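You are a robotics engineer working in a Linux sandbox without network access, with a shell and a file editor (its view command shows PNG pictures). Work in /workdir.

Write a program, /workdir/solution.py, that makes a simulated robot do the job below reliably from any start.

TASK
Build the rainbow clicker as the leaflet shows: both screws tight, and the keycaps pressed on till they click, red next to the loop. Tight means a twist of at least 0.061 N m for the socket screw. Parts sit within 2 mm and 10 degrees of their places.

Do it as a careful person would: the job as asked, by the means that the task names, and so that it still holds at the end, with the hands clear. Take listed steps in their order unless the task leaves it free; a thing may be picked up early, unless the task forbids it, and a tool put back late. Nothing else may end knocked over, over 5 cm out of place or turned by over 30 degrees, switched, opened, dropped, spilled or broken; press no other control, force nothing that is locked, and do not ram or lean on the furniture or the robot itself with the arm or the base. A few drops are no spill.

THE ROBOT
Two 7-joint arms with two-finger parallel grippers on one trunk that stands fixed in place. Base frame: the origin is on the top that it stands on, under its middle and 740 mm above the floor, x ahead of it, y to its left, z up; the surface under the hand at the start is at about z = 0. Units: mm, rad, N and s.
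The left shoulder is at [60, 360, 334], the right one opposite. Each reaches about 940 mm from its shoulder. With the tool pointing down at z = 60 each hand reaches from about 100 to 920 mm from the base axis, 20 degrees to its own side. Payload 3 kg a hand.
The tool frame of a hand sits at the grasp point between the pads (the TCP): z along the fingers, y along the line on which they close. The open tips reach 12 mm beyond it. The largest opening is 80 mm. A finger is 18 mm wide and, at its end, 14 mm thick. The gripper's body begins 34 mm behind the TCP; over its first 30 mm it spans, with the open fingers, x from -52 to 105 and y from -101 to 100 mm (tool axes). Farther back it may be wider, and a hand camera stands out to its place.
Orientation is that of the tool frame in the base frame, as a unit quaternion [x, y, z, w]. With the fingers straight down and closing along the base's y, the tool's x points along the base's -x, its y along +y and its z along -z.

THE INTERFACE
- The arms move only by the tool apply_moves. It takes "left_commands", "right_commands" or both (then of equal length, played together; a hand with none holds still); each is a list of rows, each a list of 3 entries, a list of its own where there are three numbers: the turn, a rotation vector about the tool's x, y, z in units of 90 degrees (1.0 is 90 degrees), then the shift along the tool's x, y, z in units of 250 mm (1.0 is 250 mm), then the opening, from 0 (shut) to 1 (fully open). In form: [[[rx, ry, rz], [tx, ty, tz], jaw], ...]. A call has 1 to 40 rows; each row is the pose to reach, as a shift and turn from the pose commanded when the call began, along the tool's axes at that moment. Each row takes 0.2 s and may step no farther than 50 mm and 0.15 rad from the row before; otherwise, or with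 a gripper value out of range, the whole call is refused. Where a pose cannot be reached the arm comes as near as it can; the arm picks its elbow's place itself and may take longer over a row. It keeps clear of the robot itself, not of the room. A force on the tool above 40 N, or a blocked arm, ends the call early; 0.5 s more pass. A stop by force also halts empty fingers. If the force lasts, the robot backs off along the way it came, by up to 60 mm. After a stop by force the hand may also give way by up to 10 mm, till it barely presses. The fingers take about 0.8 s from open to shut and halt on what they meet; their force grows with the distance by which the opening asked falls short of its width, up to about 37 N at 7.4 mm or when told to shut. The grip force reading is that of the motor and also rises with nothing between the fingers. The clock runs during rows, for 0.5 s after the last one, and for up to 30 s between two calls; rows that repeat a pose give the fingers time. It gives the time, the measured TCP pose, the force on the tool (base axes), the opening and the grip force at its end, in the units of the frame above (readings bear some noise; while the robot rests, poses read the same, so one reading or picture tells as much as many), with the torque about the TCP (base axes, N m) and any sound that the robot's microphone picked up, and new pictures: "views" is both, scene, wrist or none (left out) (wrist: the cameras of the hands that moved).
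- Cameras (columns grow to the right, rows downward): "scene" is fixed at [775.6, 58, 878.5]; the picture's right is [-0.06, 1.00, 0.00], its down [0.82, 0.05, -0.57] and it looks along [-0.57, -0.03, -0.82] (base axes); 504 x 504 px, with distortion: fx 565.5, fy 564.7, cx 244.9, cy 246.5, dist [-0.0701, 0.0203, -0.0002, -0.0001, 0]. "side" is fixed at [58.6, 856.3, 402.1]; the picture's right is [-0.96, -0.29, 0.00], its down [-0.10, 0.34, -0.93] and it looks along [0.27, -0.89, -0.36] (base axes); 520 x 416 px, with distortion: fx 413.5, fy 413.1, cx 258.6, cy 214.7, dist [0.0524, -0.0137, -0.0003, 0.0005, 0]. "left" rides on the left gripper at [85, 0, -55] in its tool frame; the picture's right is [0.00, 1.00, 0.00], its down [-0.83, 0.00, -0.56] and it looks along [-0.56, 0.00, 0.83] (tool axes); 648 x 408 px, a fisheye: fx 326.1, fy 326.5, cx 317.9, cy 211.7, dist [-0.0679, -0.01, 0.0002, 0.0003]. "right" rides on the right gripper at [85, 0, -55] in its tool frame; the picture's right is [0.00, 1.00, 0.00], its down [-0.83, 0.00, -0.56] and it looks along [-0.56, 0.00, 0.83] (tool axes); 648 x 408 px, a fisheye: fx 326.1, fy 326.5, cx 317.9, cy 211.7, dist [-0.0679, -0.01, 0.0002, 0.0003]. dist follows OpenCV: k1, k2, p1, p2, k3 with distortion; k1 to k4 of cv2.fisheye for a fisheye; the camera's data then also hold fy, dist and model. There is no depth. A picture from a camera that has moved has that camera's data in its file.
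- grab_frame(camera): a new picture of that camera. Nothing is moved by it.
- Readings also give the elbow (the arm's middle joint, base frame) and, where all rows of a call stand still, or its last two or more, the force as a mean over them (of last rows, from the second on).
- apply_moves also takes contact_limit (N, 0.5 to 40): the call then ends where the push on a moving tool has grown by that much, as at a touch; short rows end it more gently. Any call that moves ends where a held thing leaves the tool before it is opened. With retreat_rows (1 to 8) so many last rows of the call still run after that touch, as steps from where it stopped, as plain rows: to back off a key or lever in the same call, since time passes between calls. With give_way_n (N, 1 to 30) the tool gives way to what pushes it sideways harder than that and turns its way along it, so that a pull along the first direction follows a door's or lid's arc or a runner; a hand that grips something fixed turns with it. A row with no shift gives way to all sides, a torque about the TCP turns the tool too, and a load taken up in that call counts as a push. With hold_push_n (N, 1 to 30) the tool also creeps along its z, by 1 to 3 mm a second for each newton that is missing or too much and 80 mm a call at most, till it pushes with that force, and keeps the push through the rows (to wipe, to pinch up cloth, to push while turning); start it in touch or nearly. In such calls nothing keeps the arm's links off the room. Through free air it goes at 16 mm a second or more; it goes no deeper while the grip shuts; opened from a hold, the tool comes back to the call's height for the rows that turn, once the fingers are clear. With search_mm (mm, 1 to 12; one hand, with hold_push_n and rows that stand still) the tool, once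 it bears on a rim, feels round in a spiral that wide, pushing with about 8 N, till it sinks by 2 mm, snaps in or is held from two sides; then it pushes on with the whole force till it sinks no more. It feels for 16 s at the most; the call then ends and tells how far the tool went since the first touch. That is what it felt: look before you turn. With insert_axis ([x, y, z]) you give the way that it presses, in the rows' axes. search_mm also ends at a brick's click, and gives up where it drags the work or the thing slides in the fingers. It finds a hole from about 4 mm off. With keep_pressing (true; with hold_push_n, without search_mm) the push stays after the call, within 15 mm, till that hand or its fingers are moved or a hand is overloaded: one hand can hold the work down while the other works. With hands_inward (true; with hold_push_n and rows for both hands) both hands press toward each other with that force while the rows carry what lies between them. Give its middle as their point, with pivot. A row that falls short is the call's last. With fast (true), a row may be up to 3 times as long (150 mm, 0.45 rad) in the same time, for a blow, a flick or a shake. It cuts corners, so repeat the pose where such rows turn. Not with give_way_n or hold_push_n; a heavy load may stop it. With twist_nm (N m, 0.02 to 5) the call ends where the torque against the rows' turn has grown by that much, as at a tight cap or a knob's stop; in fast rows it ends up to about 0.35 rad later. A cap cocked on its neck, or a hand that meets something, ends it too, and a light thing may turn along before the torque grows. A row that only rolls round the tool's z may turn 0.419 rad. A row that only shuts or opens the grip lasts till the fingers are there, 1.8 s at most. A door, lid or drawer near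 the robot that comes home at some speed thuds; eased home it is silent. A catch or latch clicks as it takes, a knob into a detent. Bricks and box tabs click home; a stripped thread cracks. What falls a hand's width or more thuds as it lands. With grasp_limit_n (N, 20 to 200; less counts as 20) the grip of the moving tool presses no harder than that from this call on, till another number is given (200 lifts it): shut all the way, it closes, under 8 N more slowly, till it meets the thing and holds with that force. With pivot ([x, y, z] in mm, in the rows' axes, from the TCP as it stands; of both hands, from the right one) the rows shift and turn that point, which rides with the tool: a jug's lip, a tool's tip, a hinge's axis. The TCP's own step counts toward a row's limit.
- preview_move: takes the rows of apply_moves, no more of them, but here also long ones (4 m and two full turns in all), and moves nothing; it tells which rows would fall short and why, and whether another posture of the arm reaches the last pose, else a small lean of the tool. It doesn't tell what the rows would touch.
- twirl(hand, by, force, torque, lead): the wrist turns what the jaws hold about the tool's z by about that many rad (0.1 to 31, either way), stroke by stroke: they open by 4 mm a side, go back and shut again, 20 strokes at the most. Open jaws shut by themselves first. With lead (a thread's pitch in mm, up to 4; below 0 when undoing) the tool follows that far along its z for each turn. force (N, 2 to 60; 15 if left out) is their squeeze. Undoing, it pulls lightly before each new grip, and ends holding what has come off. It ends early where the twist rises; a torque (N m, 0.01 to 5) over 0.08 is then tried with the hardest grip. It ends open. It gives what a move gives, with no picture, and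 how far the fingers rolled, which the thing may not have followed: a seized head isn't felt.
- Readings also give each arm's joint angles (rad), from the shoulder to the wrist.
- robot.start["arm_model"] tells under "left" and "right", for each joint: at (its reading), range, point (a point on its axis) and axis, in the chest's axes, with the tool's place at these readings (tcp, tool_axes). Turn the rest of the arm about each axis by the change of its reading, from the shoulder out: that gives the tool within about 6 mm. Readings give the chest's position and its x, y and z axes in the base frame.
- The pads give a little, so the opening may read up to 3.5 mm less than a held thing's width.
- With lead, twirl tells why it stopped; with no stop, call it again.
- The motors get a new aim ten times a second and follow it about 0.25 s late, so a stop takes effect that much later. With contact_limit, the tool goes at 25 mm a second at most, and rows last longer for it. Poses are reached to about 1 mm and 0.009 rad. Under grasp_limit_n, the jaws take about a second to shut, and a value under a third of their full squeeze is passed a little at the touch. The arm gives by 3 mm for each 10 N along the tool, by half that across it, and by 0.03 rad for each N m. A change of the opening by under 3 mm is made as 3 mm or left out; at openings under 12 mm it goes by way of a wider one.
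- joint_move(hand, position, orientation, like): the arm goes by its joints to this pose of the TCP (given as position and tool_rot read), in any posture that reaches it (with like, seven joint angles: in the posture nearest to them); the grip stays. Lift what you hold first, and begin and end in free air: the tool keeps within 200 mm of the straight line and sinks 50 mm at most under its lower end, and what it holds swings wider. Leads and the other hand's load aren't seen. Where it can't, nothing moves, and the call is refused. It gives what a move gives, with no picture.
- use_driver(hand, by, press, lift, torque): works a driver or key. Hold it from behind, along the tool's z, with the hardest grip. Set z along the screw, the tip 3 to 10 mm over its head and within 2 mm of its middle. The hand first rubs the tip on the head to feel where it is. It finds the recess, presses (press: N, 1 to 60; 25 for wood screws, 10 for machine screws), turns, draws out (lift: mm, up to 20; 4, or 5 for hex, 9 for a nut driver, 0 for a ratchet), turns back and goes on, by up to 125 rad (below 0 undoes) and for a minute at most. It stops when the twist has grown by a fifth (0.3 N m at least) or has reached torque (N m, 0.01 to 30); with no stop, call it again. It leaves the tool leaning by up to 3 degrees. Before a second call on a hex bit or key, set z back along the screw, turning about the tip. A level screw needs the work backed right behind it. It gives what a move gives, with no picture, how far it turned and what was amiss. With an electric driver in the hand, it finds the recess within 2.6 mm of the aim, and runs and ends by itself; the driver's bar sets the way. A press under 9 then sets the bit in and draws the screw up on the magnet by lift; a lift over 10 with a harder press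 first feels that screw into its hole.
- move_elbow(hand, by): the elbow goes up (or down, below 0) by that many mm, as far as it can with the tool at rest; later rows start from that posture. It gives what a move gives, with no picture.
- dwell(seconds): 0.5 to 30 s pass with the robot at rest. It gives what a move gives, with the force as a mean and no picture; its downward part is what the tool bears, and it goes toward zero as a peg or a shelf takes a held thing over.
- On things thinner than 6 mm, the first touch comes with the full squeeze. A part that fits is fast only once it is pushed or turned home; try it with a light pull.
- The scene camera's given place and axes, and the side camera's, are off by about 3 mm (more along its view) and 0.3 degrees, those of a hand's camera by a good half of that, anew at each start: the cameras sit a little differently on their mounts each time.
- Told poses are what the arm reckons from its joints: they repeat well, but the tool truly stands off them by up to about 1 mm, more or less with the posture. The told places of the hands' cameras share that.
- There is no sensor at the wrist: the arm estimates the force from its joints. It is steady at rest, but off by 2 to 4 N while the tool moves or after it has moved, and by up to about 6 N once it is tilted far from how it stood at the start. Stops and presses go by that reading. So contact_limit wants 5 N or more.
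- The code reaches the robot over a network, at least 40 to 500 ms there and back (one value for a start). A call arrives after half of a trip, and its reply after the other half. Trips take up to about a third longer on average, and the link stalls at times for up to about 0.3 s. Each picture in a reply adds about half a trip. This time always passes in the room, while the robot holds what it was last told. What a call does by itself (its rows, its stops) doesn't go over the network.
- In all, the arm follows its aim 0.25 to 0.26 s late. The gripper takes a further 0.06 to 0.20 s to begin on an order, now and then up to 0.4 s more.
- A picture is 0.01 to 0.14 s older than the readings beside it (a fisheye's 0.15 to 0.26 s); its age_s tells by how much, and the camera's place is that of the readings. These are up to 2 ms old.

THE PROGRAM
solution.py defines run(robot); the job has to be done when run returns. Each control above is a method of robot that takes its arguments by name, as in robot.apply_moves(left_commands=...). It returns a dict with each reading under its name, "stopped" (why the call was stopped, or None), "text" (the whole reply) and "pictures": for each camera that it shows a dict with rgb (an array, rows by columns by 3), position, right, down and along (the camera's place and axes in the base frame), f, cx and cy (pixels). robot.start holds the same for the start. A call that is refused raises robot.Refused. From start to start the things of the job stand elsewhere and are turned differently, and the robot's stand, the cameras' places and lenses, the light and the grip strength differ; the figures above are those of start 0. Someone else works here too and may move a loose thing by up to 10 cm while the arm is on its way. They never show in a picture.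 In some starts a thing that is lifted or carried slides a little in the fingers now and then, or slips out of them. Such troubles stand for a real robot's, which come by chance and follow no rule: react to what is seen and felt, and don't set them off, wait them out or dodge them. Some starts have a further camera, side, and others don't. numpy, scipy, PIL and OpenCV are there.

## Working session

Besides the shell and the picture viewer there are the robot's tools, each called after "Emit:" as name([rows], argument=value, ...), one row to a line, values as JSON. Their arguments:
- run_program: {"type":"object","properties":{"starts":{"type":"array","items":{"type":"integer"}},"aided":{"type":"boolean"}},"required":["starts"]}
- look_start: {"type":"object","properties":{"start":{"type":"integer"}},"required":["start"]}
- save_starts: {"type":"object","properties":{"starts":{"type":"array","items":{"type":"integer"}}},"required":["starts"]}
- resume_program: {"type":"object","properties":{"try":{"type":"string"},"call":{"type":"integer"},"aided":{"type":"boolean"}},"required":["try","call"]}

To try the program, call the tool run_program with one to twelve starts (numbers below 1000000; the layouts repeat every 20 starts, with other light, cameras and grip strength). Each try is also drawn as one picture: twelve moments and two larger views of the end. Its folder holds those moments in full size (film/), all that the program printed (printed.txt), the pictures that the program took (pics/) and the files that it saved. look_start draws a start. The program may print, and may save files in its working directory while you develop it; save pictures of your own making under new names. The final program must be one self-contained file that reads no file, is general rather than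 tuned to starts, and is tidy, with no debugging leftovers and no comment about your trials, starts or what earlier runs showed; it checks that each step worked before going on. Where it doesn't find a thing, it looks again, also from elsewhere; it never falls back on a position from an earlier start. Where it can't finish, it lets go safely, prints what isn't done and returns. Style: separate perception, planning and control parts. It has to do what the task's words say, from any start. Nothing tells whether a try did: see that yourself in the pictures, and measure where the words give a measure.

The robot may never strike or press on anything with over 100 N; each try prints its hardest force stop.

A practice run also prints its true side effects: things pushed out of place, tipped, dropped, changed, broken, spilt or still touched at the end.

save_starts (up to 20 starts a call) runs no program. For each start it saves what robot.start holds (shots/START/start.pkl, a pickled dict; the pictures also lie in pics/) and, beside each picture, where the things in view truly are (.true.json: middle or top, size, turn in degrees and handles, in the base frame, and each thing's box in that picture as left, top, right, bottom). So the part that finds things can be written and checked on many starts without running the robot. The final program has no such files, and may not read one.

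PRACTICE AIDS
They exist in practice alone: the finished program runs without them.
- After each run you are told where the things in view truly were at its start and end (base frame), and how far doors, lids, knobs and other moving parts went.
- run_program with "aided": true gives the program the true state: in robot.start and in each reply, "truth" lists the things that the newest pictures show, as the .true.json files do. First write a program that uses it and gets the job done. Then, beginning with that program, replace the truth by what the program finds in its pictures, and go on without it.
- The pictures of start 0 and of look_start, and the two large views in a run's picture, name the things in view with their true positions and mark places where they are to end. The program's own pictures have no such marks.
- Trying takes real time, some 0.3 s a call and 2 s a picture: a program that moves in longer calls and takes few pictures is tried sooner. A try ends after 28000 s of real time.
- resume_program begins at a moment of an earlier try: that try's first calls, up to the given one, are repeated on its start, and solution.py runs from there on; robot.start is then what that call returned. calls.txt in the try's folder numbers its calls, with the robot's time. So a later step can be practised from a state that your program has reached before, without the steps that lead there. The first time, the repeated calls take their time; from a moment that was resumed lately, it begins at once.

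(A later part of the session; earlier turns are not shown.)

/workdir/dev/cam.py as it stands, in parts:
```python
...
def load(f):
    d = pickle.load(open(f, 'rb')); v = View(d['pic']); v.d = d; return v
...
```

```bash
cd /workdir; cat src/1_perception.py; cat dev/sm.py dev/rs.py dev/dv.py dev/fv.py dev/ed.py
```

```text
# ======================================================================================
# Perception: pictures
# ======================================================================================

CAP_COLOURS = ("red", "orange", "yellow", "green", "blue", "purple")
# Lowest and highest hue (degrees) and least saturation of each paint under white light.
PAINTS = {
    "red": (-20, 7, 0.3), "orange": (9, 24, 0.45), "yellow": (40, 66, 0.32),
    "green": (100, 148, 0.25), "blue": (200, 240, 0.3), "purple": (252, 305, 0.22),
    "teal": (158, 187, 0.25), "stem": (194, 226, 0.33), "wood": (24, 40, 0.24),
}
EDGE_DIRECTIONS = 8


class View:
    """One picture of a hand's fisheye camera."""

    def __init__(self, picture, hand, tool, opening):
        left, _, right = np.linalg.svd(np.column_stack([picture[k] for k in ("right", "down", "along")]))
        self.told = Pose(picture["position"], left @ right)
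        self.picture, self.hand, self.tool, self.opening = picture, hand, tool, opening
        self.focal = np.array([picture["f"], picture["fy"]])
        self.centre = np.array([picture["cx"], picture["cy"]])
        self.bend = np.r_[picture["dist"][::-1], 1.0]
        self.correct(np.zeros(6), np.ones(3))

    def correct(self, mount, gains):
        """Starts afresh from the picture, with the camera's true mount and its white balance."""
        for name in ("smooth", "hsv", "backdrop", "edges"):
            vars(self).pop(name, None)
        self.camera = self.told.nudged(mount)
        self.rgb = np.float32(self.picture["rgb"] * gains)
        self.maps = {}
        self.clear = np.zeros(self.rgb.shape[:2], np.uint8)
        cv2.circle(self.clear, [int(c) for c in self.centre], int(0.95 * self.focal[0]), 1, -1)
        self.clear[:3] = self.clear[-3:] = 0
        self.cover(finger_boxes(self.tool, self.opening))
        rim = self.project(self.tool(lattice([21], np.linspace(-110, 110, 23), [-31])))
        cv2.fillPoly(self.clear, [np.int32(np.vstack([rim, rim[::-1] + [0, 300]]))], 0)

    def cover(self, boxes):
        """Rules out the pixels that these boxes take up."""
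        self.clear = self.uncovered(boxes)

    def uncovered(self, boxes):
        """The clear pixels that these boxes do not take up."""
        mask = self.clear.copy()
        for box in boxes:
            points = box.points(3 if box.half.max() < 30 else 9, box.margin)
            points = points[unit(points - self.camera.p) @ self.camera.R[:, 2] > 0.1]
            if len(points):
                cv2.fillConvexPoly(mask, cv2.convexHull(np.int32(np.round(self.project(points)))), 0)
        return mask

    def project(self, points):
        local = (np.asarray(points, float) - self.camera.p) @ self.camera.R
        radius = np.hypot(local[..., 0], local[..., 1]) + 1e-12
        angle = np.arctan2(radius, local[..., 2])
        scale = angle * np.polyval(self.bend, np.minimum(angle, 1.5) ** 2) / radius
        return local[..., :2] * scale[..., None] * self.focal + self.centre

    def rays(self, pixels):
        flat = (np.asarray(pixels, float) - self.centre) / self.focal
        angle = bent = norm(flat, axis=-1, keepdims=True) + 1e-12
        for _ in range(8):
            angle = bent / np.polyval(self.bend, angle ** 2)
        return np.concatenate([flat / bent * np.sin(angle), np.cos(angle)], -1) @ self.camera.R.T

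    def hit(self, pixels, height):
        rays = self.rays(pixels)
        return self.camera.p + rays * (height - self.camera.p[2]) / np.minimum(rays[..., 2:], -1e-3)

    def scale(self, point):
        """Pixels to the millimetre at a point."""
        return self.focal[0] / norm(point - self.camera.p, axis=-1)

    def sample(self, image, pixels):
        flat = np.float32(pixels).reshape(-1, 2)
        rows = np.resize(flat, (len(flat) // 1024 + 1, 1024, 2))
        values = cv2.remap(image, rows, None, cv2.INTER_LINEAR).reshape(-1, *image.shape[2:])
        return values[:len(flat)].reshape(np.shape(pixels)[:-1] + image.shape[2:])

    def read(self, image, points):
        return self.sample(image, self.project(points))

    def sees(self, points):
        return self.read(self.clear, points) > 0

    @cached_property
    def smooth(self):
        return cv2.GaussianBlur(self.rgb, (0, 0), 0.8)

    @cached_property
    def hsv(self):
        return cv2.cvtColor(self.smooth, cv2.COLOR_RGB2HSV)

    @cached_property
    def backdrop(self):
        """The picture with the small things taken out of it."""
        return cv2.medianBlur(np.clip(self.rgb, 0, 255).astype(np.uint8), 81).astype(np.float32)

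    def glitter(self):
        """How surely each pixel lies in fine detail that is more than grain and runs more than one way."""
        light = cv2.GaussianBlur(self.smooth, (0, 0), 2)
        detail = (self.smooth - light) / (light.mean(2, keepdims=True) + 25)
        dx, dy = cv2.Sobel(detail, -1, 1, 0) / 8, cv2.Sobel(detail, -1, 0, 1) / 8
        xx, yy, xy = (cv2.GaussianBlur((a * b).sum(2), (0, 0), 2) for a, b in ((dx, dx), (dy, dy), (dx, dy)))
        weakest = np.sqrt(np.maximum(0, 0.47 * (xx + yy) - np.hypot((xx - yy) / 2, xy)))
        grain = np.median(weakest[self.clear > 0]) + 0.001
        return ramp(weakest, 1.1 * grain, 2.8 * grain)

    def paint(self, name):
        """How surely each pixel shows a paint, from 0 to 1."""
        if name not in self.maps:
            hue, saturation, value = cv2.split(self.hsv)
            if name == "black":
                sure = ramp(value / (self.backdrop.max(2) + 1), 0.62, 0.38) * ramp(saturation, 0.6, 0.4)
            elif name == "plain":
                sure = ramp(saturation, 0.42, 0.22)
            elif name == "grey":
                sure = self.paint("plain") * (1 - self.paint("black"))
            elif name == "steel":
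                sure = 0.35 + 0.45 * self.glitter()
            else:
                low, high, least = PAINTS[name]
                beyond = np.abs(wrap(hue - (low + high) / 2, 360)) - (high - low) / 2
                sure = ramp(beyond, 2, -2) * ramp(saturation, least - 0.07, least + 0.07)
                sure = sure * ramp(saturation * value, 5, 11)
            self.maps[name] = np.float32(sure * self.clear)
        return self.maps[name]

    @cached_property
    def edges(self):
        """For each direction across an edge, how surely each pixel lies on such an edge."""
        light = cv2.GaussianBlur(self.smooth.mean(2), (0, 0), 4) + 25
        dx, dy = (cv2.Sobel(self.smooth, -1, *order) / 8 / light[..., None] for order in ((1, 0), (0, 1)))
        angles = np.arange(EDGE_DIRECTIONS) * np.pi / EDGE_DIRECTIONS
        slope = np.array([norm(dx * np.float32(np.cos(a)) + dy * np.float32(np.sin(a)), axis=2) for a in angles])
        along = np.roll(slope, EDGE_DIRECTIONS // 2, 0)
        return np.float32((slope - along) / (slope + along + 0.07) * self.clear)


# ======================================================================================
# Perception: shapes and how they are fitted to pictures
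# ======================================================================================

def ring(radius, z, sides=16, x=0.0):
    angles = np.arange(sides) * 2 * np.pi / sides
    return np.c_[x + radius * np.cos(angles), radius * np.sin(angles), np.full(sides, z)]


def hexagon(radius, z):
    return ring(radius, z, 6)[:, [1, 0, 2]]


def oblong(length, width, z, corner=0.0, x=0.0):
    signs = np.array([(1, 1), (-1, 1), (-1, -1), (1, -1)])
    angles = (np.arange(4)[:, None] + (np.linspace(0, 1, 4) if corner else 0)) * np.pi / 2
    arcs = corner * np.stack([np.cos(angles), np.sin(angles)], -1)
    flat = ((signs * (np.array([length, width]) / 2 - corner))[:, None] + arcs).reshape(-1, 2)
    return np.c_[flat + [x, 0], np.full(len(flat), z)]


def square(side, z, corner=0.0, x=0.0):
    return oblong(side, side, z, corner, x)


def walk(loop, pitch):
    """Evenly spaced points on a closed line, and its direction at each."""
    steps = np.roll(loop, -1, 0) - loop
    ends = np.cumsum(norm(steps, axis=1))
    at = np.arange(pitch / 2, ends[-1], pitch)
    index = np.searchsorted(ends, at)
    directions = unit(steps)[index]
    return loop[index] + steps[index] - directions * (ends[index] - at)[:, None], directions


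def depth_inside(hull, pixels):
    """How far pixels lie within a convex polygon; below 0 outside."""
    steps = unit(np.roll(hull, -1, 0) - hull)
    inward = np.c_[-steps[:, 1], steps[:, 0]]
    return (pixels @ inward.T - (hull * inward).sum(1)).min(1)


def edge_layers(normals):
    """Which of a view's edge maps goes with each direction across a line."""
    return np.int32(np.round(np.arctan2(normals[:, 1], normals[:, 0]) / np.pi * EDGE_DIRECTIONS)) % EDGE_DIRECTIONS


class Shape:
    """Convex painted solids, in stacks that stand along x, and lines that show on faces turned up."""

    def __init__(self, solids=(), marks=(), pitch=1.5):
        self.solids = [(paint, np.vstack(loops)) for paint, *loops in solids]
        self.marks = [np.vstack(x) for x in zip(*(walk(loop, pitch) for loop in marks))]
        self.pitch = pitch

    def hulls(self, view, pose):
        """Each solid's paint, outline in its own frame and outline in pixels, nearest first."""
        eye = pose.inverse(view.camera.p)

        def remoteness(solid):
            low, high = solid[1].min(0), solid[1].max(0)
            aside = np.inf if high[0] - low[0] > 50 else abs(round((low[0] + high[0]) / 2) - eye[0])
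            return aside, max(low[2] - eye[2], eye[2] - high[2])

        hulls = []
        for paint, corners in sorted(self.solids, key=remoteness):
            pixels = view.project(pose(corners))
            order = cv2.convexHull(np.float32(pixels), returnPoints=False)[:, 0]
            hulls.append((paint, corners[order], pixels[order]))
        return hulls

    def lines(self, view, pose, hulls):
        """The lines that show: paint within, own points, pixels and outward normals of each."""
        found = [(paint, *walk(loop, self.pitch), hulls[:index] + [h for h in hulls[index + 1:] if h[0] == paint])
                 for index, (paint, loop, _) in enumerate(hulls)]
        if self.marks and pose.inverse(view.camera.p)[2] > self.marks[0][:, 2].max():
            found.append((None, *self.marks, [h for h in hulls if h[1][:, 2].max() > self.marks[0][0, 2] + 0.3]))
        for paint, points, directions, nearer in found:
            pixels = view.project(pose(points))
            for _, _, hull in nearer:
                shown = depth_inside(hull, pixels) < 0.1
                points, directions, pixels = points[shown], directions[shown], pixels[shown]
            if len(points):
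                along = unit(view.project(pose(points + 0.1 * directions)) - pixels)
                yield paint, points, pixels, np.c_[along[:, 1], -along[:, 0]]

    def agreement(self, view, pose, shifts=np.zeros((1, 3))):
        """How well the picture bears out the shape at this pose, for each of some small shifts."""
        height, width = view.clear.shape
        moves = np.int32(np.round(view.project(pose.p + shifts) - view.project(pose.p))) @ [1, width]

        def total(image, pixels, layer=0):
            index = np.int32(np.round(pixels)) @ [1, width] + layer * height * width
            return image.ravel().take(index[:, None] + moves, mode="clip").sum(0, dtype=float)

        hulls = self.hulls(view, pose)
        edge = length = fill = area = 0
        for _, _, pixels, normals in self.lines(view, pose, hulls):
            edge += total(view.edges, pixels, edge_layers(normals))
            length += 0.7 * total(view.clear, pixels) + 0.3 * len(pixels)
        if hulls:
            every = np.vstack([hull for _, _, hull in hulls])
            step = self.pitch * view.scale(pose.p)
            grid = lattice(*[np.arange(low, high, step) for low, high in zip(every.min(0), every.max(0))])
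            for paint, _, hull in hulls:
                within = depth_inside(hull, grid) > 0
                fill += total(view.paint(paint), grid[within]) - 0.6 * total(view.clear, grid[within])
                area += within.sum()
                grid = grid[~within]
        return edge / (length + 1e-9) + fill / (area + 1e-9)

    def misfit(self, view, pose, reach):
        """Finds the picture's edges within `reach` pixels of the shape's lines.

        Gives the matched points, the pixels that each moves per mm along the base's axes, the
        pixels that it has to move, and how many points were in sight.
        """
        steps = np.arange(-reach - 2, reach + 2.01, 0.5)
        terms, in_sight = [], 0
        for paint, points, pixels, normals in self.lines(view, pose, self.hulls(view, pose)):
            scan = pixels[:, None] + normals[:, None] * steps[:, None]
            aside = (normals[:, ::-1] * [1, -1])[:, None]
            colour = sum(view.sample(view.smooth, scan + k * aside) for k in (-1, 0, 1)) / 3
            slope = norm(colour[:, 4:-2] - colour[:, 2:-4], axis=2) / (colour.mean((1, 2))[:, None] + 25)
            before, here, after = slope[:, :-2], slope[:, 1:-1], slope[:, 2:]
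            merit = np.sqrt(here) * (here >= before) * (here >= after) * (here > 0.045)
            merit *= np.exp(-0.5 * (steps[4:-4] / reach) ** 2)
            if paint in PAINTS:
                sure = view.sample(view.paint(paint), scan)
                merit *= ramp(sure[:, :-8] - sure[:, 8:], 0.1, 0.7)
            elif paint == "black":
                merit *= colour[:, 5:-3].sum(2) > colour[:, 3:-5].sum(2)
            best = np.arange(len(points)), merit.argmax(1)
            peak = (before[best] - after[best]) / (before[best] - 2 * here[best] + after[best] - 1e-9)
            offset = steps[4:-4][best[1]] + 0.25 * np.clip(peak, -1, 1)
            shown = view.sample(view.clear, scan[:, 1:-1]).all(1)
            in_sight += shown.sum()
            world = pose(points)
            gain = ((view.project(world[:, None] + 0.1 * np.eye(3)) - pixels[:, None]) * normals[:, None]).sum(2)
            terms.append(np.c_[world, gain * 10, offset][shown & (merit[best] > 0)])
        terms = np.vstack(terms + [np.zeros((0, 7))])
        return terms[:, :3], terms[:, 3:6], terms[:, 6], in_sight


def twist_gains(frame, points, gains):
    """How edge points move in a picture when a frame that carries them is nudged."""
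    return np.c_[gains @ frame.R, cross(points - frame.p, gains) @ frame.R]


def robust_weights(offsets, reach):
    return 1 / (1 + (offsets / max(0.5, reach / 3)) ** 2)


# How far a pose may be drawn along and about the base's axes.
FREE = (3, 3, 3, 0.3, 0.3, 0.3)
LEVEL = (3, 3, 0.01, 1e-4, 1e-4, 0.3)


def align(views, shape, pose, slack=FREE, reaches=(3, 3, 2, 2, 1.5), axes=np.eye(3)):
    """Draws a pose onto the edges in the views. `slack` is how far it may be off along and about `axes`."""
    stiffness, moved = np.diag(1 / np.square(slack)), np.zeros(6)
    for reach in reaches:
        frame = Pose(pose.p, axes)
        matrix, pull = stiffness.copy(), -stiffness @ moved
        for view in views:
            points, gains, offsets, _ = shape.misfit(view, pose, reach)
            rows = twist_gains(frame, points, gains)
            weighted = rows.T * robust_weights(offsets, reach)
            matrix += weighted @ rows
            pull += weighted @ offsets
        twist = np.linalg.solve(matrix, pull)
        pose, moved = frame.nudged(twist) @ frame.inverse @ pose, moved + twist
    return pose


def edge_share(views, shape, pose):
    """The share of the shape's lines in sight that lie on an edge of the picture."""
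    misfits = [shape.misfit(view, pose, 2) for view in views]
    return sum((np.abs(m[2]) < 1).sum() for m in misfits) / max(8, sum(m[3] for m in misfits))


def agreement(views, shape, pose, shifts=np.zeros((1, 3))):
    return np.mean([shape.agreement(view, pose, shifts) for view in views], 0)


def search(views, shape, poses, shifts, keep=1):
    """The best few of the poses, each moved by the shift that suits it best."""
    ranked = []
    for pose in poses:
        scores = agreement(views, shape, pose, shifts)
        ranked.append((scores.max(), pose.shifted(shifts[scores.argmax()])))
    return [pose for _, pose in sorted(ranked, key=lambda entry: -entry[0])[:keep]]


def sweep(views, shape, pose, span=12.0):
    """Slides a level shape by up to `span`, and turns it a little, to where its lines lie best on edges."""
    for step, count in ((1.5, int(span / 1.5)), (0.5, 3)):
        across = step * np.arange(-count, count + 1)
        trials = lattice(across, across, step / 100 * np.arange(-4, 5))
        merits = -1e-3 * norm(trials, axis=1)
        for view in views:
            lines = list(shape.lines(view, pose, shape.hulls(view, pose)))
            points, normals = (np.vstack([line[k] for line in lines]) for k in (1, 3))
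            size = 1 + 2 * int(step * view.scale(pose(points)).max() / 2 + 0.3)
            edges = np.array([cv2.dilate(layer, np.ones((size, size))) * view.clear for layer in view.edges])
            moved = points + trials[:, None] * [1, 1, 0] + trials[:, None, 2:] * cross(UP, points)
            pixels = np.clip(np.int32(np.round(view.project(pose(moved)))), 0, np.array(view.clear.shape[::-1]) - 1)
            merits += edges[edge_layers(normals), pixels[..., 1], pixels[..., 0]] @ view.scale(pose(points))
        x, y, angle = trials[merits.argmax()]
        pose = pose.nudged([x, y, 0, 0, 0, angle])
    return pose


# summary of runs: sm.py 023
import sys,glob,re
for d in sorted(glob.glob(f'/workdir/runs/{sys.argv[1]}*'),key=lambda d:int(d.split('start')[1])):
    out=[];
    for l in open(d+'/log.txt'):
        w=l.split()
        if len(w)>2 and w[1]=='STEP': out.append(f'|{w[2]}'+(f'@{float(w[0]):.0f}' if w[2] in('1','7','10','13','19') else ''))
        elif 'SETBACK' in l and 'way to take' not in l:
            m=l.split('SETBACK')[1].strip();m=re.sub(r'the \w+ arm was stopped: stopped in row \d+ \(\w+ hand\): ','',m);m=re.sub(r'\(the readings.*?\)|; the commanded.*one|the force on the tool passed its limit|the ','',m);out.append(f'[{m}]')
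        elif 'take get at' in l: out.append('g')
        elif 'Error' in l: out.append(l.strip()[:100])
    print(d.split('_')[1],''.join(out))
# usage: rs.py try step [end]  -> builds solution.py for resuming, prints the call number
import sys,pickle,os
d='/workdir/runs/'+sys.argv[1];raw=open(f'{d}/s{sys.argv[2]}.pkl','rb').read();t=pickle.loads(raw)['t']
open('/tmp/resume.py','w').write(f'RESUME=({raw!r},{sys.argv[3] if len(sys.argv)>3 else None})\n')
os.system('/workdir/build.sh dev/hooks.py /tmp/resume.py '+' '.join(sys.argv[4:]))
L=[l.split() for l in open(d+'/calls.txt') if l[0].isdigit()]
print(t,[l for l in L if abs(float(l[1])-t)<.3])
import glob,pickle,sys,time
exec(compile(''.join(open(f).read() for f in sorted(glob.glob('/workdir/src/*.py'))),'sol','exec'))
np.set_printoptions(precision=2,suppress=True,linewidth=170)
def old(f):
    d=pickle.load(open(f,'rb'));v=View(d['pic'],d['hand'],Pose(d['p'],d['R']),d['width']);v.d=d;return v
def save(im,f='/workdir/pics/a.png'): im=np.clip(im,0,255).astype(np.uint8);cv2.imwrite(f,np.ascontiguousarray(im[...,::-1]) if im.ndim==3 else im)
def mont(ims,c):
    ims=list(ims)+[ims[0]*0]*(-len(ims)%c);save(np.vstack([np.hstack(ims[i:i+c]) for i in range(0,len(ims),c)]))
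def drawbox(im,v,b,col=(255,0,0)):
    P=b.points()
    for i in range(8):
        for k in (1,2,4):
            if not i&k: cv2.polylines(im,[np.int32(v.project(np.linspace(P[i],P[i|k],12)))],False,col)
def crop(v,c,items=(),r=18,n=240,text='',gain=True):
    uv=v.project(c);h=r*v.scale(c);k=n/(2*h);M=np.float32([[k,0,n/2-k*uv[0]],[0,k,n/2-k*uv[1]]])
    im=cv2.warpAffine(v.rgb,M,(n,n),flags=cv2.INTER_CUBIC)
    if gain: im=im*min(3,200/np.percentile(im,97))
    im=np.clip(im,0,255).astype(np.uint8)
    for sh,p in items:
        for _,_,px,_ in sh.lines(v,p,sh.hulls(v,p)):
            for q in px: cv2.circle(im,tuple(np.int32(np.round((q-uv)*k+n/2))),1,(255,0,255),-1)
    cv2.putText(im,text,(2,12),0,.42,(255,255,0));return im
def ld(d,n):
    x=pickle.load(open(f'{d}/v{n:03d}.pkl','rb'));v=View(x['pic'],x['hand'],Pose(x['p'],x['R']),x['width']);v.correct(x['mount'],x['gains']);v.d=x;v.n=n;return v
def wld(d,n):
    x=ld(d,n).d;kit=Pose(*x['kit']);cal={}
    for f in sorted(glob.glob(d+'/v*.pkl'))[::-1]:
        y=pickle.load(open(f,'rb'));cal.setdefault(y['hand'],(y['mount'],y['gains']))
        if len(cal)==2:break
    V=[ld(d,k) for k in range(2*len(SURVEY))]
    for v in V:v.correct(*cal[v.hand])
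    return World(kit,find_leaflet(V,kit),find_cloths(V,kit)),V
MID={'switch':9.3,'screw':8.5}
# usage: fv.py run cols scale [crop=x0,y0,x1,y1] n n n   (n or run:n)
exec(open('dev/dv.py').read())
a=sys.argv[1:];run,cols,sc=a[0],int(a[1]),float(a[2]);a=a[3:];box=(0,0,648,408)
if a[0].startswith('crop='): box=tuple(map(int,a[0][5:].split(',')));a=a[1:]
ims=[]
for x in a:
    d,n=x.split(':') if ':' in x else ('',x); d='runs/'+run+(f'_start{d}' if d else '');n=int(n);v=ld(d,n);F=[]
    try:
        f=open(d+'/fits.pkl','rb')
        while 1: F.append(pickle.load(f))
    except (EOFError,FileNotFoundError): pass
    im=v.rgb[box[1]:box[3],box[0]:box[2]];im=im*min(2.5,215/np.percentile(im,97))
    im=np.clip(cv2.resize(im,None,fx=sc,fy=sc,interpolation=cv2.INTER_CUBIC),0,255).astype(np.uint8)
    for m,fr,so,ma,pi,p,R in F:
        if m==n:
            sh=Shape();sh.solids,sh.marks,sh.pitch=so,ma,pi;P=Pose(p,R)
            for _,_,px,_ in sh.lines(v,P,sh.hulls(v,P)):
                for q in px: cv2.circle(im,tuple(np.int32(np.round((q-box[:2]+.5)*sc-.5))),int(sc>1.5),(255,255,0) if 'case' in fr else (255,0,255),-1)
    cv2.putText(im,x,(2,14),0,.5,(255,0,0));ims.append(im)
mont(ims,cols)
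import glob
def rep(old,new,count=1):
    hits=[f for f in glob.glob('/workdir/src/*.py') if old in open(f).read()]
    assert len(hits)==1,(len(hits),old[:80])
    s=open(hits[0]).read();assert count==0 or s.count(old)==count,(s.count(old),old[:80]);open(hits[0],'w').write(s.replace(old,new))
def span(start,end,new):
    """replace from start up to (not including) end"""
    hits=[f for f in glob.glob('/workdir/src/*.py') if start in open(f).read()]
    assert len(hits)==1,(len(hits),start)
    s=open(hits[0]).read();assert s.count(start)==1,start;a=s.index(start);b=s.index(end,a+len(start)) if end else len(s);open(hits[0],'w').write(s[:a]+new+s[b:])
```

```bash
cd /workdir; python dev/sm.py 023 | cut -c1-1500
```

```text
start0 |0|1@111|2|3|4|5[found no way to park v39]g|6g|7@548|8g|9[found no way to get at screw v72][found no way to get at screw v75][found no way to get at screw v78][found no way to get at screw v81][found no way to get at screw v84][found no way to get at screw v87][found no way to get at screw v90][found no way to get at screw v93][found no way to get at screw v96][found no way to get at screw v99]|10@897
start1 |0|1@110[held thing left tool v20]g|2|3|4|5[found no way to park v45]ggggg[cannot get switch to lie well v60]ggggg[cannot get switch to lie well v75]ggggg[cannot get switch to lie well v90]ggggg[cannot get switch to lie well v105]ggggg[cannot get switch to lie well v121]gg[found no way to park v129]ggg[cannot get switch to lie well v136]gggg[found no way to park v150]g[cannot get switch to lie well v151]ggggg[cannot get switch to lie well v166]ggg[held thing left tool v177]g[switch is no longer where it was v180]|6
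start3 |0|1@105|2|3|4|5|6[found no way to park v42]g[found no way to bring switch to its place v48][found no way to bring switch to its place v51][found no way to bring switch to its place v54][found no way to bring switch to its place v57][case is not where it was v61][case is not where it was v62][found no way to bring switch to its place v65][found no way to bring switch to its place v68][found no way to bring switch to its place v71][found no way to bring switch to its place v74]|7@759[found no way to park v74]
start4 |0|1@105|2|3[found no way to park v27]|4[switch has slid in fingers v36]|5[switch has slid in fingers v45]|6g|7@523|8g|9[found no way to get at screw v77][found no way to get at screw v80][found no way to get at screw v83][found no way to get at screw v86][found no way to get at screw v89][found no way to get at screw v92][found no way to get at screw v95][found no way to get at screw v98][found no way to get at screw v101][found no way to get at screw v104]|10@784
start6 |0|1@96|2|3[found no way to park v28]|4[found no way to bring switch to its place v35][found no way to lay switch down v35]|5|6[found no way to park v45]g[found no way to bring switch to its place v51]|7@539|8g|9g|10@743g[screwdriver does not go in v86][screw does not turn v87][found no way to see table v137][found no way to see table v137][cannot find screwdriver v155][cannot find screwdriver v227][cannot find screwdriver v299][cannot find screwdriver v371][found no way to see table v423][found no way to see table v423][found no way to see table v423][cannot find screwdriver v440][cannot find screwdriver v512][cannot find screwdriver v584][cannot find screwdriver v656]|11
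start9 |0|1@115|2|3[found no way to park v30]|4|5[found no way to park v38]|6[found no way to park v43][found no way to get at switch v63][found no way to get at switch v67][found no way to get at switch v71][found no way to get at switch v75][found no way to get at switch v79][found no way to get at switch v83][found no way to get at switch v87][found no way to get at switch v91][found no way to get at switch v95][found no way to get at switch v99]|7@1355
```

```bash
cd /workdir; grep -n "STEP 6" runs/023_start3/log.txt; awk '/STEP 5/{f=1} f' runs/023_start3/log.txt | head -60 | cut -c1-220; ls runs/023_start3 | head -30; du -sh runs; df -h /workdir | tail -1
```

```text
81: 346.9 STEP 6 insert_switch 65.0 real 363
 305.8 STEP 5 insert_switch 39.0 real 303
 309.1   take see the switch right c2 [231.55  11.    53.28] y180.0 t165.0 [ 0.1  0.4  0.8  2.6 -0.3  0.4  1.2] cpu0.1
 315.2   take see the switch right c3 [198.    36.    60.33] y90.0 t180.0 [-0.2  0.9  1.2  2.5 -1.4  0.8 -2.6] cpu0.1
 316.0   fit switch [38, 39] [197.75  57.27  -3.67] y-10.3 t0.0 s0.64 True TRUE [ 0.2 -1.3 -0.6] y-11.0 t0
 322.5   take take the switch right c18 [197.75  57.27  15.73] y79.7 t180.0 [-0.   0.8  1.1  2.4 -1.3  0.7 -2.4] cpu0.2
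 323.3     pick v40 d [-0.01 -0.01  0.  ] [-0.   0.  -0.5] ag0.79 es0.72 TRUE [ 0.2 -1.3 -0.6] y-11.0 t0
 330.3     grip 12.8 [1.5 0.3 9. ] 40.9
 334.9   take bring the switch to its place right c-9 [ 288.8  -135.89   35.4 ] y95.4 t179.8 [-0.9  0.6  1.3  2.8 -1.4  0.6 -3.1] cpu0.9
 335.7     fit_hold v41 d [-0.18 -0.34 -0.  ] [-0.  0.  0.] ag0.63 es0.94 TRUE [-0.9 -0.7 -0.2] y6.0 t1
 335.7     measure_case v41 d [ 0.4  -0.08  0.  ] [0.  0.  0.2] ag0.62 es0.84 
 341.8     press 5.3 went 4.4 to 32.97 [-0.3  1.   0.4] 12.8
 343.7     press 2.9 went 1.9 to 31.07 [-0.3  0.3  4.9] 12.8
 346.9     sits v42 d [-0.01 -0.26  0.  ] [0.  0.  0.6] ag0.69 es0.78 
 346.9 STEP 6 insert_switch 65.0 real 363
 346.9    preview no right [ 288.9 -135.7  300. ] y95.4 t179.7 : row 2, 3, 4, 5, 6, 7 (row 2: the arm would meet the robot's body; short by 36.0 mm and 0.0 rad; anoth
 346.9    preview no right [ 288.92 -136.15  300.  ] y95.4 t179.7 : row 1, 2, 3, 4, 5, 6 (row 1: the arm would meet the robot's body; short by 36.0 mm and 0.0 rad; anoth
 346.9    preview no right [ 288.94 -136.6   300.  ] y95.4 t179.7 : row 1, 2, 3, 4, 5, 6 (row 1: the arm would meet the robot's body; short by 36.0 mm and 0.0 rad; anoth
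 346.9 SETBACK found no way to park v42
 353.5    posture right True [-0.88  0.59  1.31  2.83 -1.35  0.58 -3.12] [-0.51 -0.61 -0.    2.4  -0.    1.35 -0.51] [-0.52 -0.61  0.01  2.4   0.    1.35 -0.51]
 360.3   take see the switch left c0 [204.82 211.59  42.96] y150.0 t150.0 [-0.3  0.2  1.   2.9 -0.2  0.6  0.3] cpu0.9
 365.9   take see the switch left c51 [206.15 138.07  60.02] y150.0 t120.0 [-0.1  0.6  0.8  2.4 -0.2  1.3  0.5] cpu3.4
 366.7   fit switch [43, 44] [166.32 235.12  -3.67] y54.9 t0.0 s0.75 True TRUE [-0.3 -0.1 -0.6] y146.0 t0
 371.9    preview no right [166.32 235.12  15.73] y-35.1 t180.0 : row 10 (row 10: the arm would meet the other arm; short by 25.0 mm and 0.07 rad; another posture of t
 371.9    preview no right [166.32 235.12  15.73] y-35.1 t180.0 : row 12, 13, 14, 15, 16 (row 12: the arm would meet the other arm; short by 75.0 mm and 0.0 rad; anoth
 371.9    preview no right [166.32 235.12  15.73] y-35.1 t180.0 : row 11, 12, 13, 14 (row 11: the arm would meet the other arm; short by 27.0 mm and 0.0 rad; another p
 353.5    posture right False [-0.52 -0.61  0.01  2.4   0.    1.35 -0.51] [ 1.39  0.2  -0.    1.9  -0.    1.05 -1.14] [-0.52 -0.61  0.01  2.4   0.    1.35 -0.51]
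 353.5 SETBACK found no way to take the switch v44
 380.6   take get at the switch left c115 [167.83 234.06  11.82] y144.9 t136.0 [-0.4  0.4  0.9  2.9 -0.3  0.9  0.4] cpu0.7
 381.4     pick v45 d [-0.    0.04  0.  ] [ 0.  -0.   2.4] ag0.70 es0.69 TRUE [-0.3 -0.1 -0.6] y146.0 t0
 389.1     grip 14.6 [ 0.  -1.1 -2.1] 40.9
 402.4   take lay the switch down left c35 [300.   223.42  16.96] y90.0 t136.0 [-0.1  0.4  0.8  2.7 -0.9  1.1  0. ] cpu4.9
 405.4     press 4 went 4.4 to 11.17 [-0.4  0.2  0.7] 14.6
 409.4   take see the switch left c0 [300.4  180.97  46.57] y90.0 t150.0 [-0.1  0.3  0.8  2.7 -0.9  0.8 -0. ] cpu0.1
 413.9   take see the switch left c25 [295.31 180.79  67.24] y-0.0 t165.0 [ 0.   0.   0.6  2.9  0.3  0.5 -2.8] cpu0.3
 414.7   fit switch [46, 47] [300.9  225.83  -3.67] y87.1 t0.0 s0.52 True TRUE [ 0.1  0.2 -0.6] y88.0 t0
 424.0    posture left True [-1.09 -0.69  0.45  2.4   0.28  1.4  -0.79] [-0.51 -0.61  0.    2.4   0.    1.35 -0.51] [-0.52 -0.61  0.    2.4   0.    1.35 -0.51]
 432.3   take take the switch right c12 [300.9  225.83  15.73] y-2.9 t180.0 [ 0.7  0.8  0.5  1.8 -0.6  0.7 -1.6] cpu2.6
 433.1     pick v48 d [-0.25  0.69  0.  ] [-0.  -0.   0.7] ag0.31 es0.78 TRUE [ 0.3 -0.5 -0.6] y88.0 t0
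 437.2     grip 12.8 [-1.2  1.   0.9] 40.6
 438.4    preview no right [ 291.71 -161.95   34.7 ] y95.3 t179.8 : row 14, 15, 16 (row 14: the arm would meet the robot's body; short by 19.0 mm and 0.087 rad; another 
 438.4 SETBACK found no way to bring the switch to its place v48
 452.2   take lay the switch down right c18 [ 435.03 -239.95   24.42] y60.0 t180.0 [-0.5  0.3  0.7  2.7 -0.7  0.3 -3.3] cpu7.5
 455.4     press 4 went 3.7 to 19.47 [0.2 0.  2.6] 12.8
 466.6   take see the switch right c21 [ 441.75 -177.36  112.73] y-0.0 t180.0 [-0.4  0.1  0.8  2.7 -0.2  0.4 -2.5] cpu7.1
 469.9   take see the switch right c2 [ 390.75 -206.81   61.68] y-90.0 t165.0 [ 0.   0.2  0.4  2.7 -0.7  0.5 -0.5] cpu0.1
 470.7   fit switch [49, 50] [ 435.73 -240.61    4.33] y58.9 t0.0 s0.64 True TRUE [-0.7 -0.4 -0.6] y150.0 t0
 473.2   take take the switch right c12 [ 435.73 -240.61   23.73] y-121.1 t180.0 [-0.2  0.3  0.4  2.7 -0.5  0.2 -0.4] cpu0.0
 474.0     pick v51 d [ 0.33 -0.16  0.  ] [0.  0.  0.4] ag0.70 es0.74 TRUE [-0.4 -0.2 -0.6] y150.0 t0
 481.0     grip 12.8 [-1.2 -1.5  1.3] 41.0
 482.2 SETBACK found no way to bring the switch to its place v51
 492.9   take lay the switch down right c18 [ 434.78 -240.39   24.31] y-120.0 t180.0 [-0.2  0.3  0.4  2.7 -0.5  0.2 -0.4] cpu6.8
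 496.0     press 4 went 3.1 to 19.37 [-0.8 -0.3  2.7] 12.8
 500.6   take see the switch right c0 [ 473.75 -218.02   51.36] y-150.0 t150.0 [ 0.   0.5  0.3  2.2 -0.3  1.   0. ] cpu0.1
 506.9   take see the switch right c26 [ 393.42 -222.33   72.03] y60.0 t165.0 [-0.4  0.2  0.8  2.7 -0.6  0.6 -3.3] cpu0.2
 507.7   fit switch [52, 53] [ 435.52 -240.      4.33] y54.8 t0.0 s0.59 True TRUE [-0.5 -1.  -0.6] y150.0 t0
 510.1   take take the switch right c12 [ 435.52 -240.     23.73] y54.8 t180.0 [-0.5  0.3  0.6  2.7 -0.8  0.3 -3.2] cpu0.0
 510.9     pick v54 d [-0.1  -0.18  0.  ] [-0.   0.   5.1] ag0.75 es0.79 TRUE [-0.6 -0.8 -0.6] y150.0 t0
 517.8     grip 12.8 [0.2 1.2 0.8] 40.8
 519.0    preview no right [ 291.71 -162.02   34.8 ] y95.3 t180.0 : row 5 (row 5: the arm would meet the robot's body; short by 21.0 mm and 0.07 rad; another posture of 
 519.0 SETBACK found no way to bring the switch to its place v54
calls.txt
film
film.png
fits.pkl
log.txt
pics
printed.txt
s1.pkl
s2.pkl
s3.pkl
s4.pkl
s5.pkl
s6.pkl
s7.pkl
solution.py
v000.pkl
v001.pkl
v002.pkl
v003.pkl
v004.pkl
v005.pkl
v006.pkl
v007.pkl
v008.pkl
v009.pkl
v010.pkl
v011.pkl
v012.pkl
v013.pkl
v014.pkl
2.6G	runs
/dev/vda        252G  4.1G   78G   6% /
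```

```bash
cd /workdir; awk '/ 519.0 SETBACK/{f=1} f' runs/023_start3/log.txt | grep -v "take see\|  pick\|  fit \|grip\|press" | head -40 | cut -c1-220; tail -25 runs/023_start3/printed.txt | cut -c1-400; grep -n -i "stop" runs/023_start3/calls.txt | cut -c1-250 | head
```

```text
 519.0 SETBACK found no way to bring the switch to its place v54
 528.5   take lay the switch down right c18 [ 435.02 -239.97   24.5 ] y60.0 t180.0 [-0.5  0.3  0.7  2.7 -0.8  0.3 -3.3] cpu6.8
 548.8   take take the switch right c12 [ 435.69 -240.29   23.73] y-120.3 t180.0 [-0.2  0.3  0.4  2.7 -0.5  0.2 -0.4] cpu0.0
 556.5 SETBACK found no way to bring the switch to its place v57
 567.3   take lay the switch down right c18 [ 434.99 -240.03   24.14] y-120.0 t180.0 [-0.2  0.3  0.4  2.7 -0.5  0.2 -0.4] cpu6.9
 584.5   take take the switch right c12 [ 435.97 -239.56   23.73] y59.6 t180.0 [-0.5  0.4  0.7  2.6 -0.9  0.3 -3.3] cpu0.0
 594.3   take bring the switch to its place right c-7 [ 291.7  -161.92   34.4 ] y95.3 t179.9 [-0.3  0.1  0.8  3.  -0.7  0.1 -3.6] cpu0.3
 595.1     fit_hold v61 d [-0.47 -0.25  0.  ] [-0. -0. -0.] ag0.57 es0.88 TRUE [-0.2 -0.4 -0.4] y-175.0 t0
 595.1     measure_case v61 d [-0.2  -0.12  0.  ] [ 0. -0. -0.] ag-0.03 es0.19 
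 595.1 SETBACK the case is not where it was v61
 597.7   take bring the switch to its place right c-7 [ 291.41 -161.47   34.4 ] y95.3 t179.9 [-0.3  0.1  0.8  3.  -0.6  0.1 -3.6] cpu0.2
 598.5     fit_hold v62 d [0.11 0.25 0.  ] [0. 0. 0.] ag0.57 es0.86 TRUE [-0.1 -0.1 -0. ] y-175.0 t0
 598.5     measure_case v62 d [ 0.06 -0.1   0.  ] [0. 0. 0.] ag-0.01 es0.20 
 598.5 SETBACK the case is not where it was v62
 608.6   take lay the switch down right c18 [ 435.24 -239.58   24.11] y60.0 t180.0 [-0.6  0.3  0.7  2.7 -0.8  0.3 -3.3] cpu7.0
 635.7   take take the switch right c12 [ 434.79 -239.54   23.73] y-119.7 t180.0 [-0.2  0.3  0.4  2.7 -0.5  0.2 -0.4] cpu0.0
 644.9 SETBACK found no way to bring the switch to its place v65
 656.1   take lay the switch down right c18 [ 435.15 -239.74   24.93] y-120.0 t180.0 [-0.2  0.3  0.4  2.7 -0.5  0.2 -0.4] cpu7.2
 672.9   take take the switch right c12 [ 434.96 -239.01   23.73] y58.4 t180.0 [-0.6  0.4  0.7  2.6 -0.9  0.3 -3.2] cpu0.0
 681.2    preview no right [ 291.7  -161.93   34.4 ] y95.3 t179.9 : row 5, 6 (row 5: the arm would meet the robot's body; short by 10.0 mm and 0.035 rad; another posture
 681.2 SETBACK found no way to bring the switch to its place v68
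 690.3   take lay the switch down right c18 [ 435.05 -239.91   24.11] y60.0 t180.0 [-0.6  0.4  0.7  2.7 -0.8  0.3 -3.3] cpu6.4
 711.3   take take the switch right c12 [ 434.96 -240.23   23.73] y-121.7 t180.0 [-0.2  0.3  0.4  2.7 -0.6  0.2 -0.3] cpu0.0
 720.6 SETBACK found no way to bring the switch to its place v71
 731.5   take lay the switch down right c18 [ 435.28 -239.51   24.82] y-120.0 t180.0 [-0.2  0.3  0.4  2.7 -0.5  0.2 -0.4] cpu6.9
 748.4   take take the switch right c12 [ 434.81 -240.26   23.73] y62.3 t180.0 [-0.6  0.4  0.8  2.6 -0.9  0.3 -3.2] cpu0.0
 757.6    preview no right [ 291.66 -161.49   34.7 ] y95.3 t179.8 : row 5 (row 5: the arm would meet the robot's body; short by 10.0 mm and 0.035 rad; another posture of
 757.6 SETBACK found no way to bring the switch to its place v74
 759.4 STEP 7 withdraw  real 934
 767.4   take lay the switch down right c18 [ 435.3  -239.47   24.42] y60.0 t180.0 [-0.6  0.4  0.8  2.7 -0.9  0.3 -3.2] cpu7.1
 772.9 SETBACK found no way to park v74
 780.0    posture right True [-1.84  0.64  2.16  2.62 -0.63  1.01 -3.4 ] [-0.51 -0.61 -0.    2.4  -0.    1.35 -0.51] [-0.52 -0.61  0.01  2.4   0.    1.35 -0.51]
Gave up: found no way to bring the switch to its place. Not done: putting in switch 6, putting on the top plate, putting in screw 1, putting in screw 2, tightening screw 1, tightening screw 2, putting the screwdriver back, pressing on the red keycap, pressing on the orange keycap, pressing on the yellow keycap, pressing on the green keycap, pressing on the blue keycap, pressing on the purple keyca
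```

View /workdir/runs/023_start3/film.png

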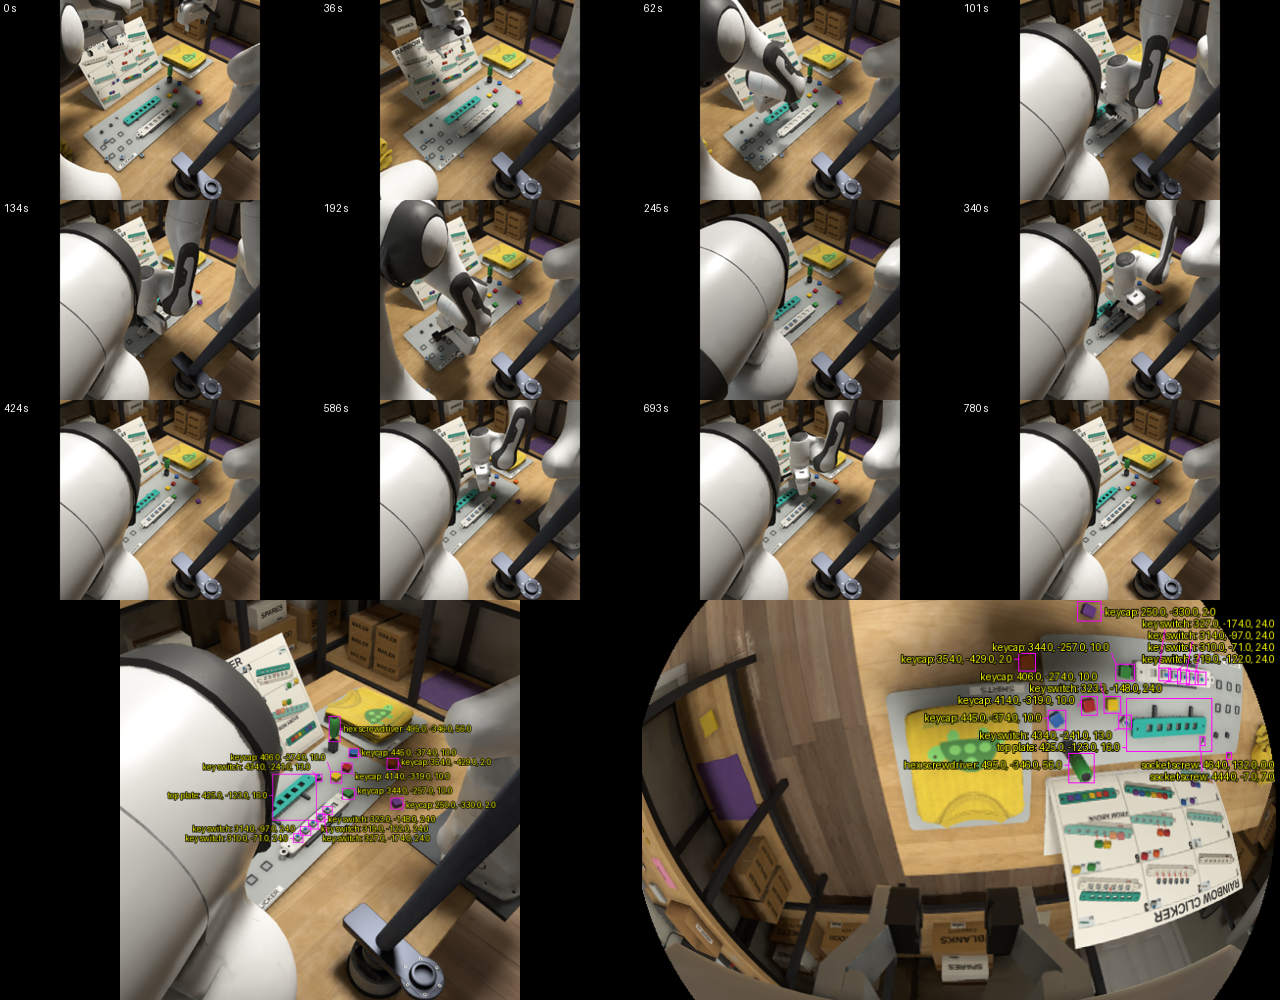

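```bash
cd /workdir; cat > /tmp/a.py <<'E'
import pickle
for n in range(36,62):
    x=pickle.load(open(f'runs/023_start3/v{n:03d}.pkl','rb'))
    print(n,x['t'],x['hand'],[(t['name'],t['centre'],t['yaw']) for t in x['truth'] or [] if t['name'] in('top plate','case','hex screwdriver') or 'mat' in t['name'] or 'case' in t['name']])
E
python /tmp/a.py; awk '$2>340 && $2<365' runs/023_start3/calls.txt | cut -c1-200; cat runs/023_start3/printed.txt | cut -c1-100
```

```text
36 293.5 right [('top plate', [374.0, -89.0, 16.0], -84.0), ('clicker case', [284.0, -90.0, 13.0], -85.0)]
37 305.8 right [('top plate', [374.0, -89.0, 16.0], -84.0), ('clicker case', [284.0, -90.0, 13.0], -85.0)]
38 309.9 right [('top plate', [374.0, -89.0, 16.0], -84.0), ('clicker case', [284.0, -90.0, 13.0], -85.0)]
39 316.0 right [('top plate', [374.0, -89.0, 16.0], -84.0), ('clicker case', [284.0, -90.0, 13.0], -85.0)]
40 323.3 right [('top plate', [374.0, -89.0, 16.0], -84.0), ('clicker case', [284.0, -90.0, 13.0], -85.0)]
41 335.7 right [('top plate', [374.0, -89.0, 16.0], -84.0), ('clicker case', [284.0, -90.0, 13.0], -85.0)]
42 346.9 right [('top plate', [374.0, -89.0, 16.0], -84.0), ('clicker case', [284.0, -90.0, 13.0], -85.0)]
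43 361.1 left [('top plate', [407.0, -117.0, 16.0], -80.0)]
44 366.7 left [('top plate', [407.0, -117.0, 16.0], -80.0), ('clicker case', [319.0, -127.0, 13.0], -80.0)]
45 381.4 left [('top plate', [407.0, -117.0, 16.0], -80.0)]
46 410.2 left [('top plate', [407.0, -117.0, 16.0], -80.0)]
47 414.7 left [('top plate', [407.0, -117.0, 16.0], -80.0)]
48 433.1 right [('top plate', [407.0, -117.0, 16.0], -80.0)]
49 467.4 right [('top plate', [406.0, -116.0, 16.0], -81.0)]
50 470.7 right [('top plate', [406.0, -116.0, 16.0], -81.0)]
51 474.0 right [('top plate', [406.0, -116.0, 16.0], -81.0), ('hex screwdriver', [495.0, -346.0, 56.0], -50.0)]
52 501.4 right [('top plate', [407.0, -117.0, 16.0], -80.0), ('hex screwdriver', [495.0, -346.0, 56.0], -50.0)]
53 507.7 right [('top plate', [407.0, -117.0, 16.0], -80.0)]
54 510.9 right [('top plate', [407.0, -117.0, 16.0], -80.0), ('hex screwdriver', [495.0, -346.0, 56.0], -50.0)]
55 543.5 right [('top plate', [410.0, -115.0, 16.0], -81.0)]
56 546.8 right [('top plate', [410.0, -115.0, 16.0], -81.0)]
57 549.8 right [('top plate', [410.0, -115.0, 16.0], -81.0), ('hex screwdriver', [495.0, -346.0, 56.0], -50.0)]
58 575.9 right [('top plate', [412.0, -116.0, 16.0], -81.0), ('hex screwdriver', [495.0, -346.0, 56.0], -50.0)]
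59 582.3 right [('top plate', [412.0, -116.0, 16.0], -81.0)]
60 585.2 right [('top plate', [412.0, -116.0, 16.0], -81.0), ('hex screwdriver', [495.0, -346.0, 56.0], -50.0)]
61 595.1 right [('top plate', [414.0, -118.0, 16.0], -79.0), ('clicker case', [319.0, -127.0, 13.0], -80.0)]
219 341.0 s apply_moves
220 341.8 s apply_moves
221 342.9 s apply_moves
222 343.7 s apply_moves
223 344.7 s apply_moves
224 346.1 s apply_moves
225 346.9 s apply_moves
226 348.2 s preview_move
227 348.4 s preview_move
228 348.4 s preview_move
229 349.2 s apply_moves
230 353.5 s joint_move
231 353.6 s preview_move
232 360.3 s apply_moves
233 361.1 s apply_moves
234 364.9 s preview_move
Gave up: found no way to bring the switch to its place. Not done: putting in switch 6, putting on th
```

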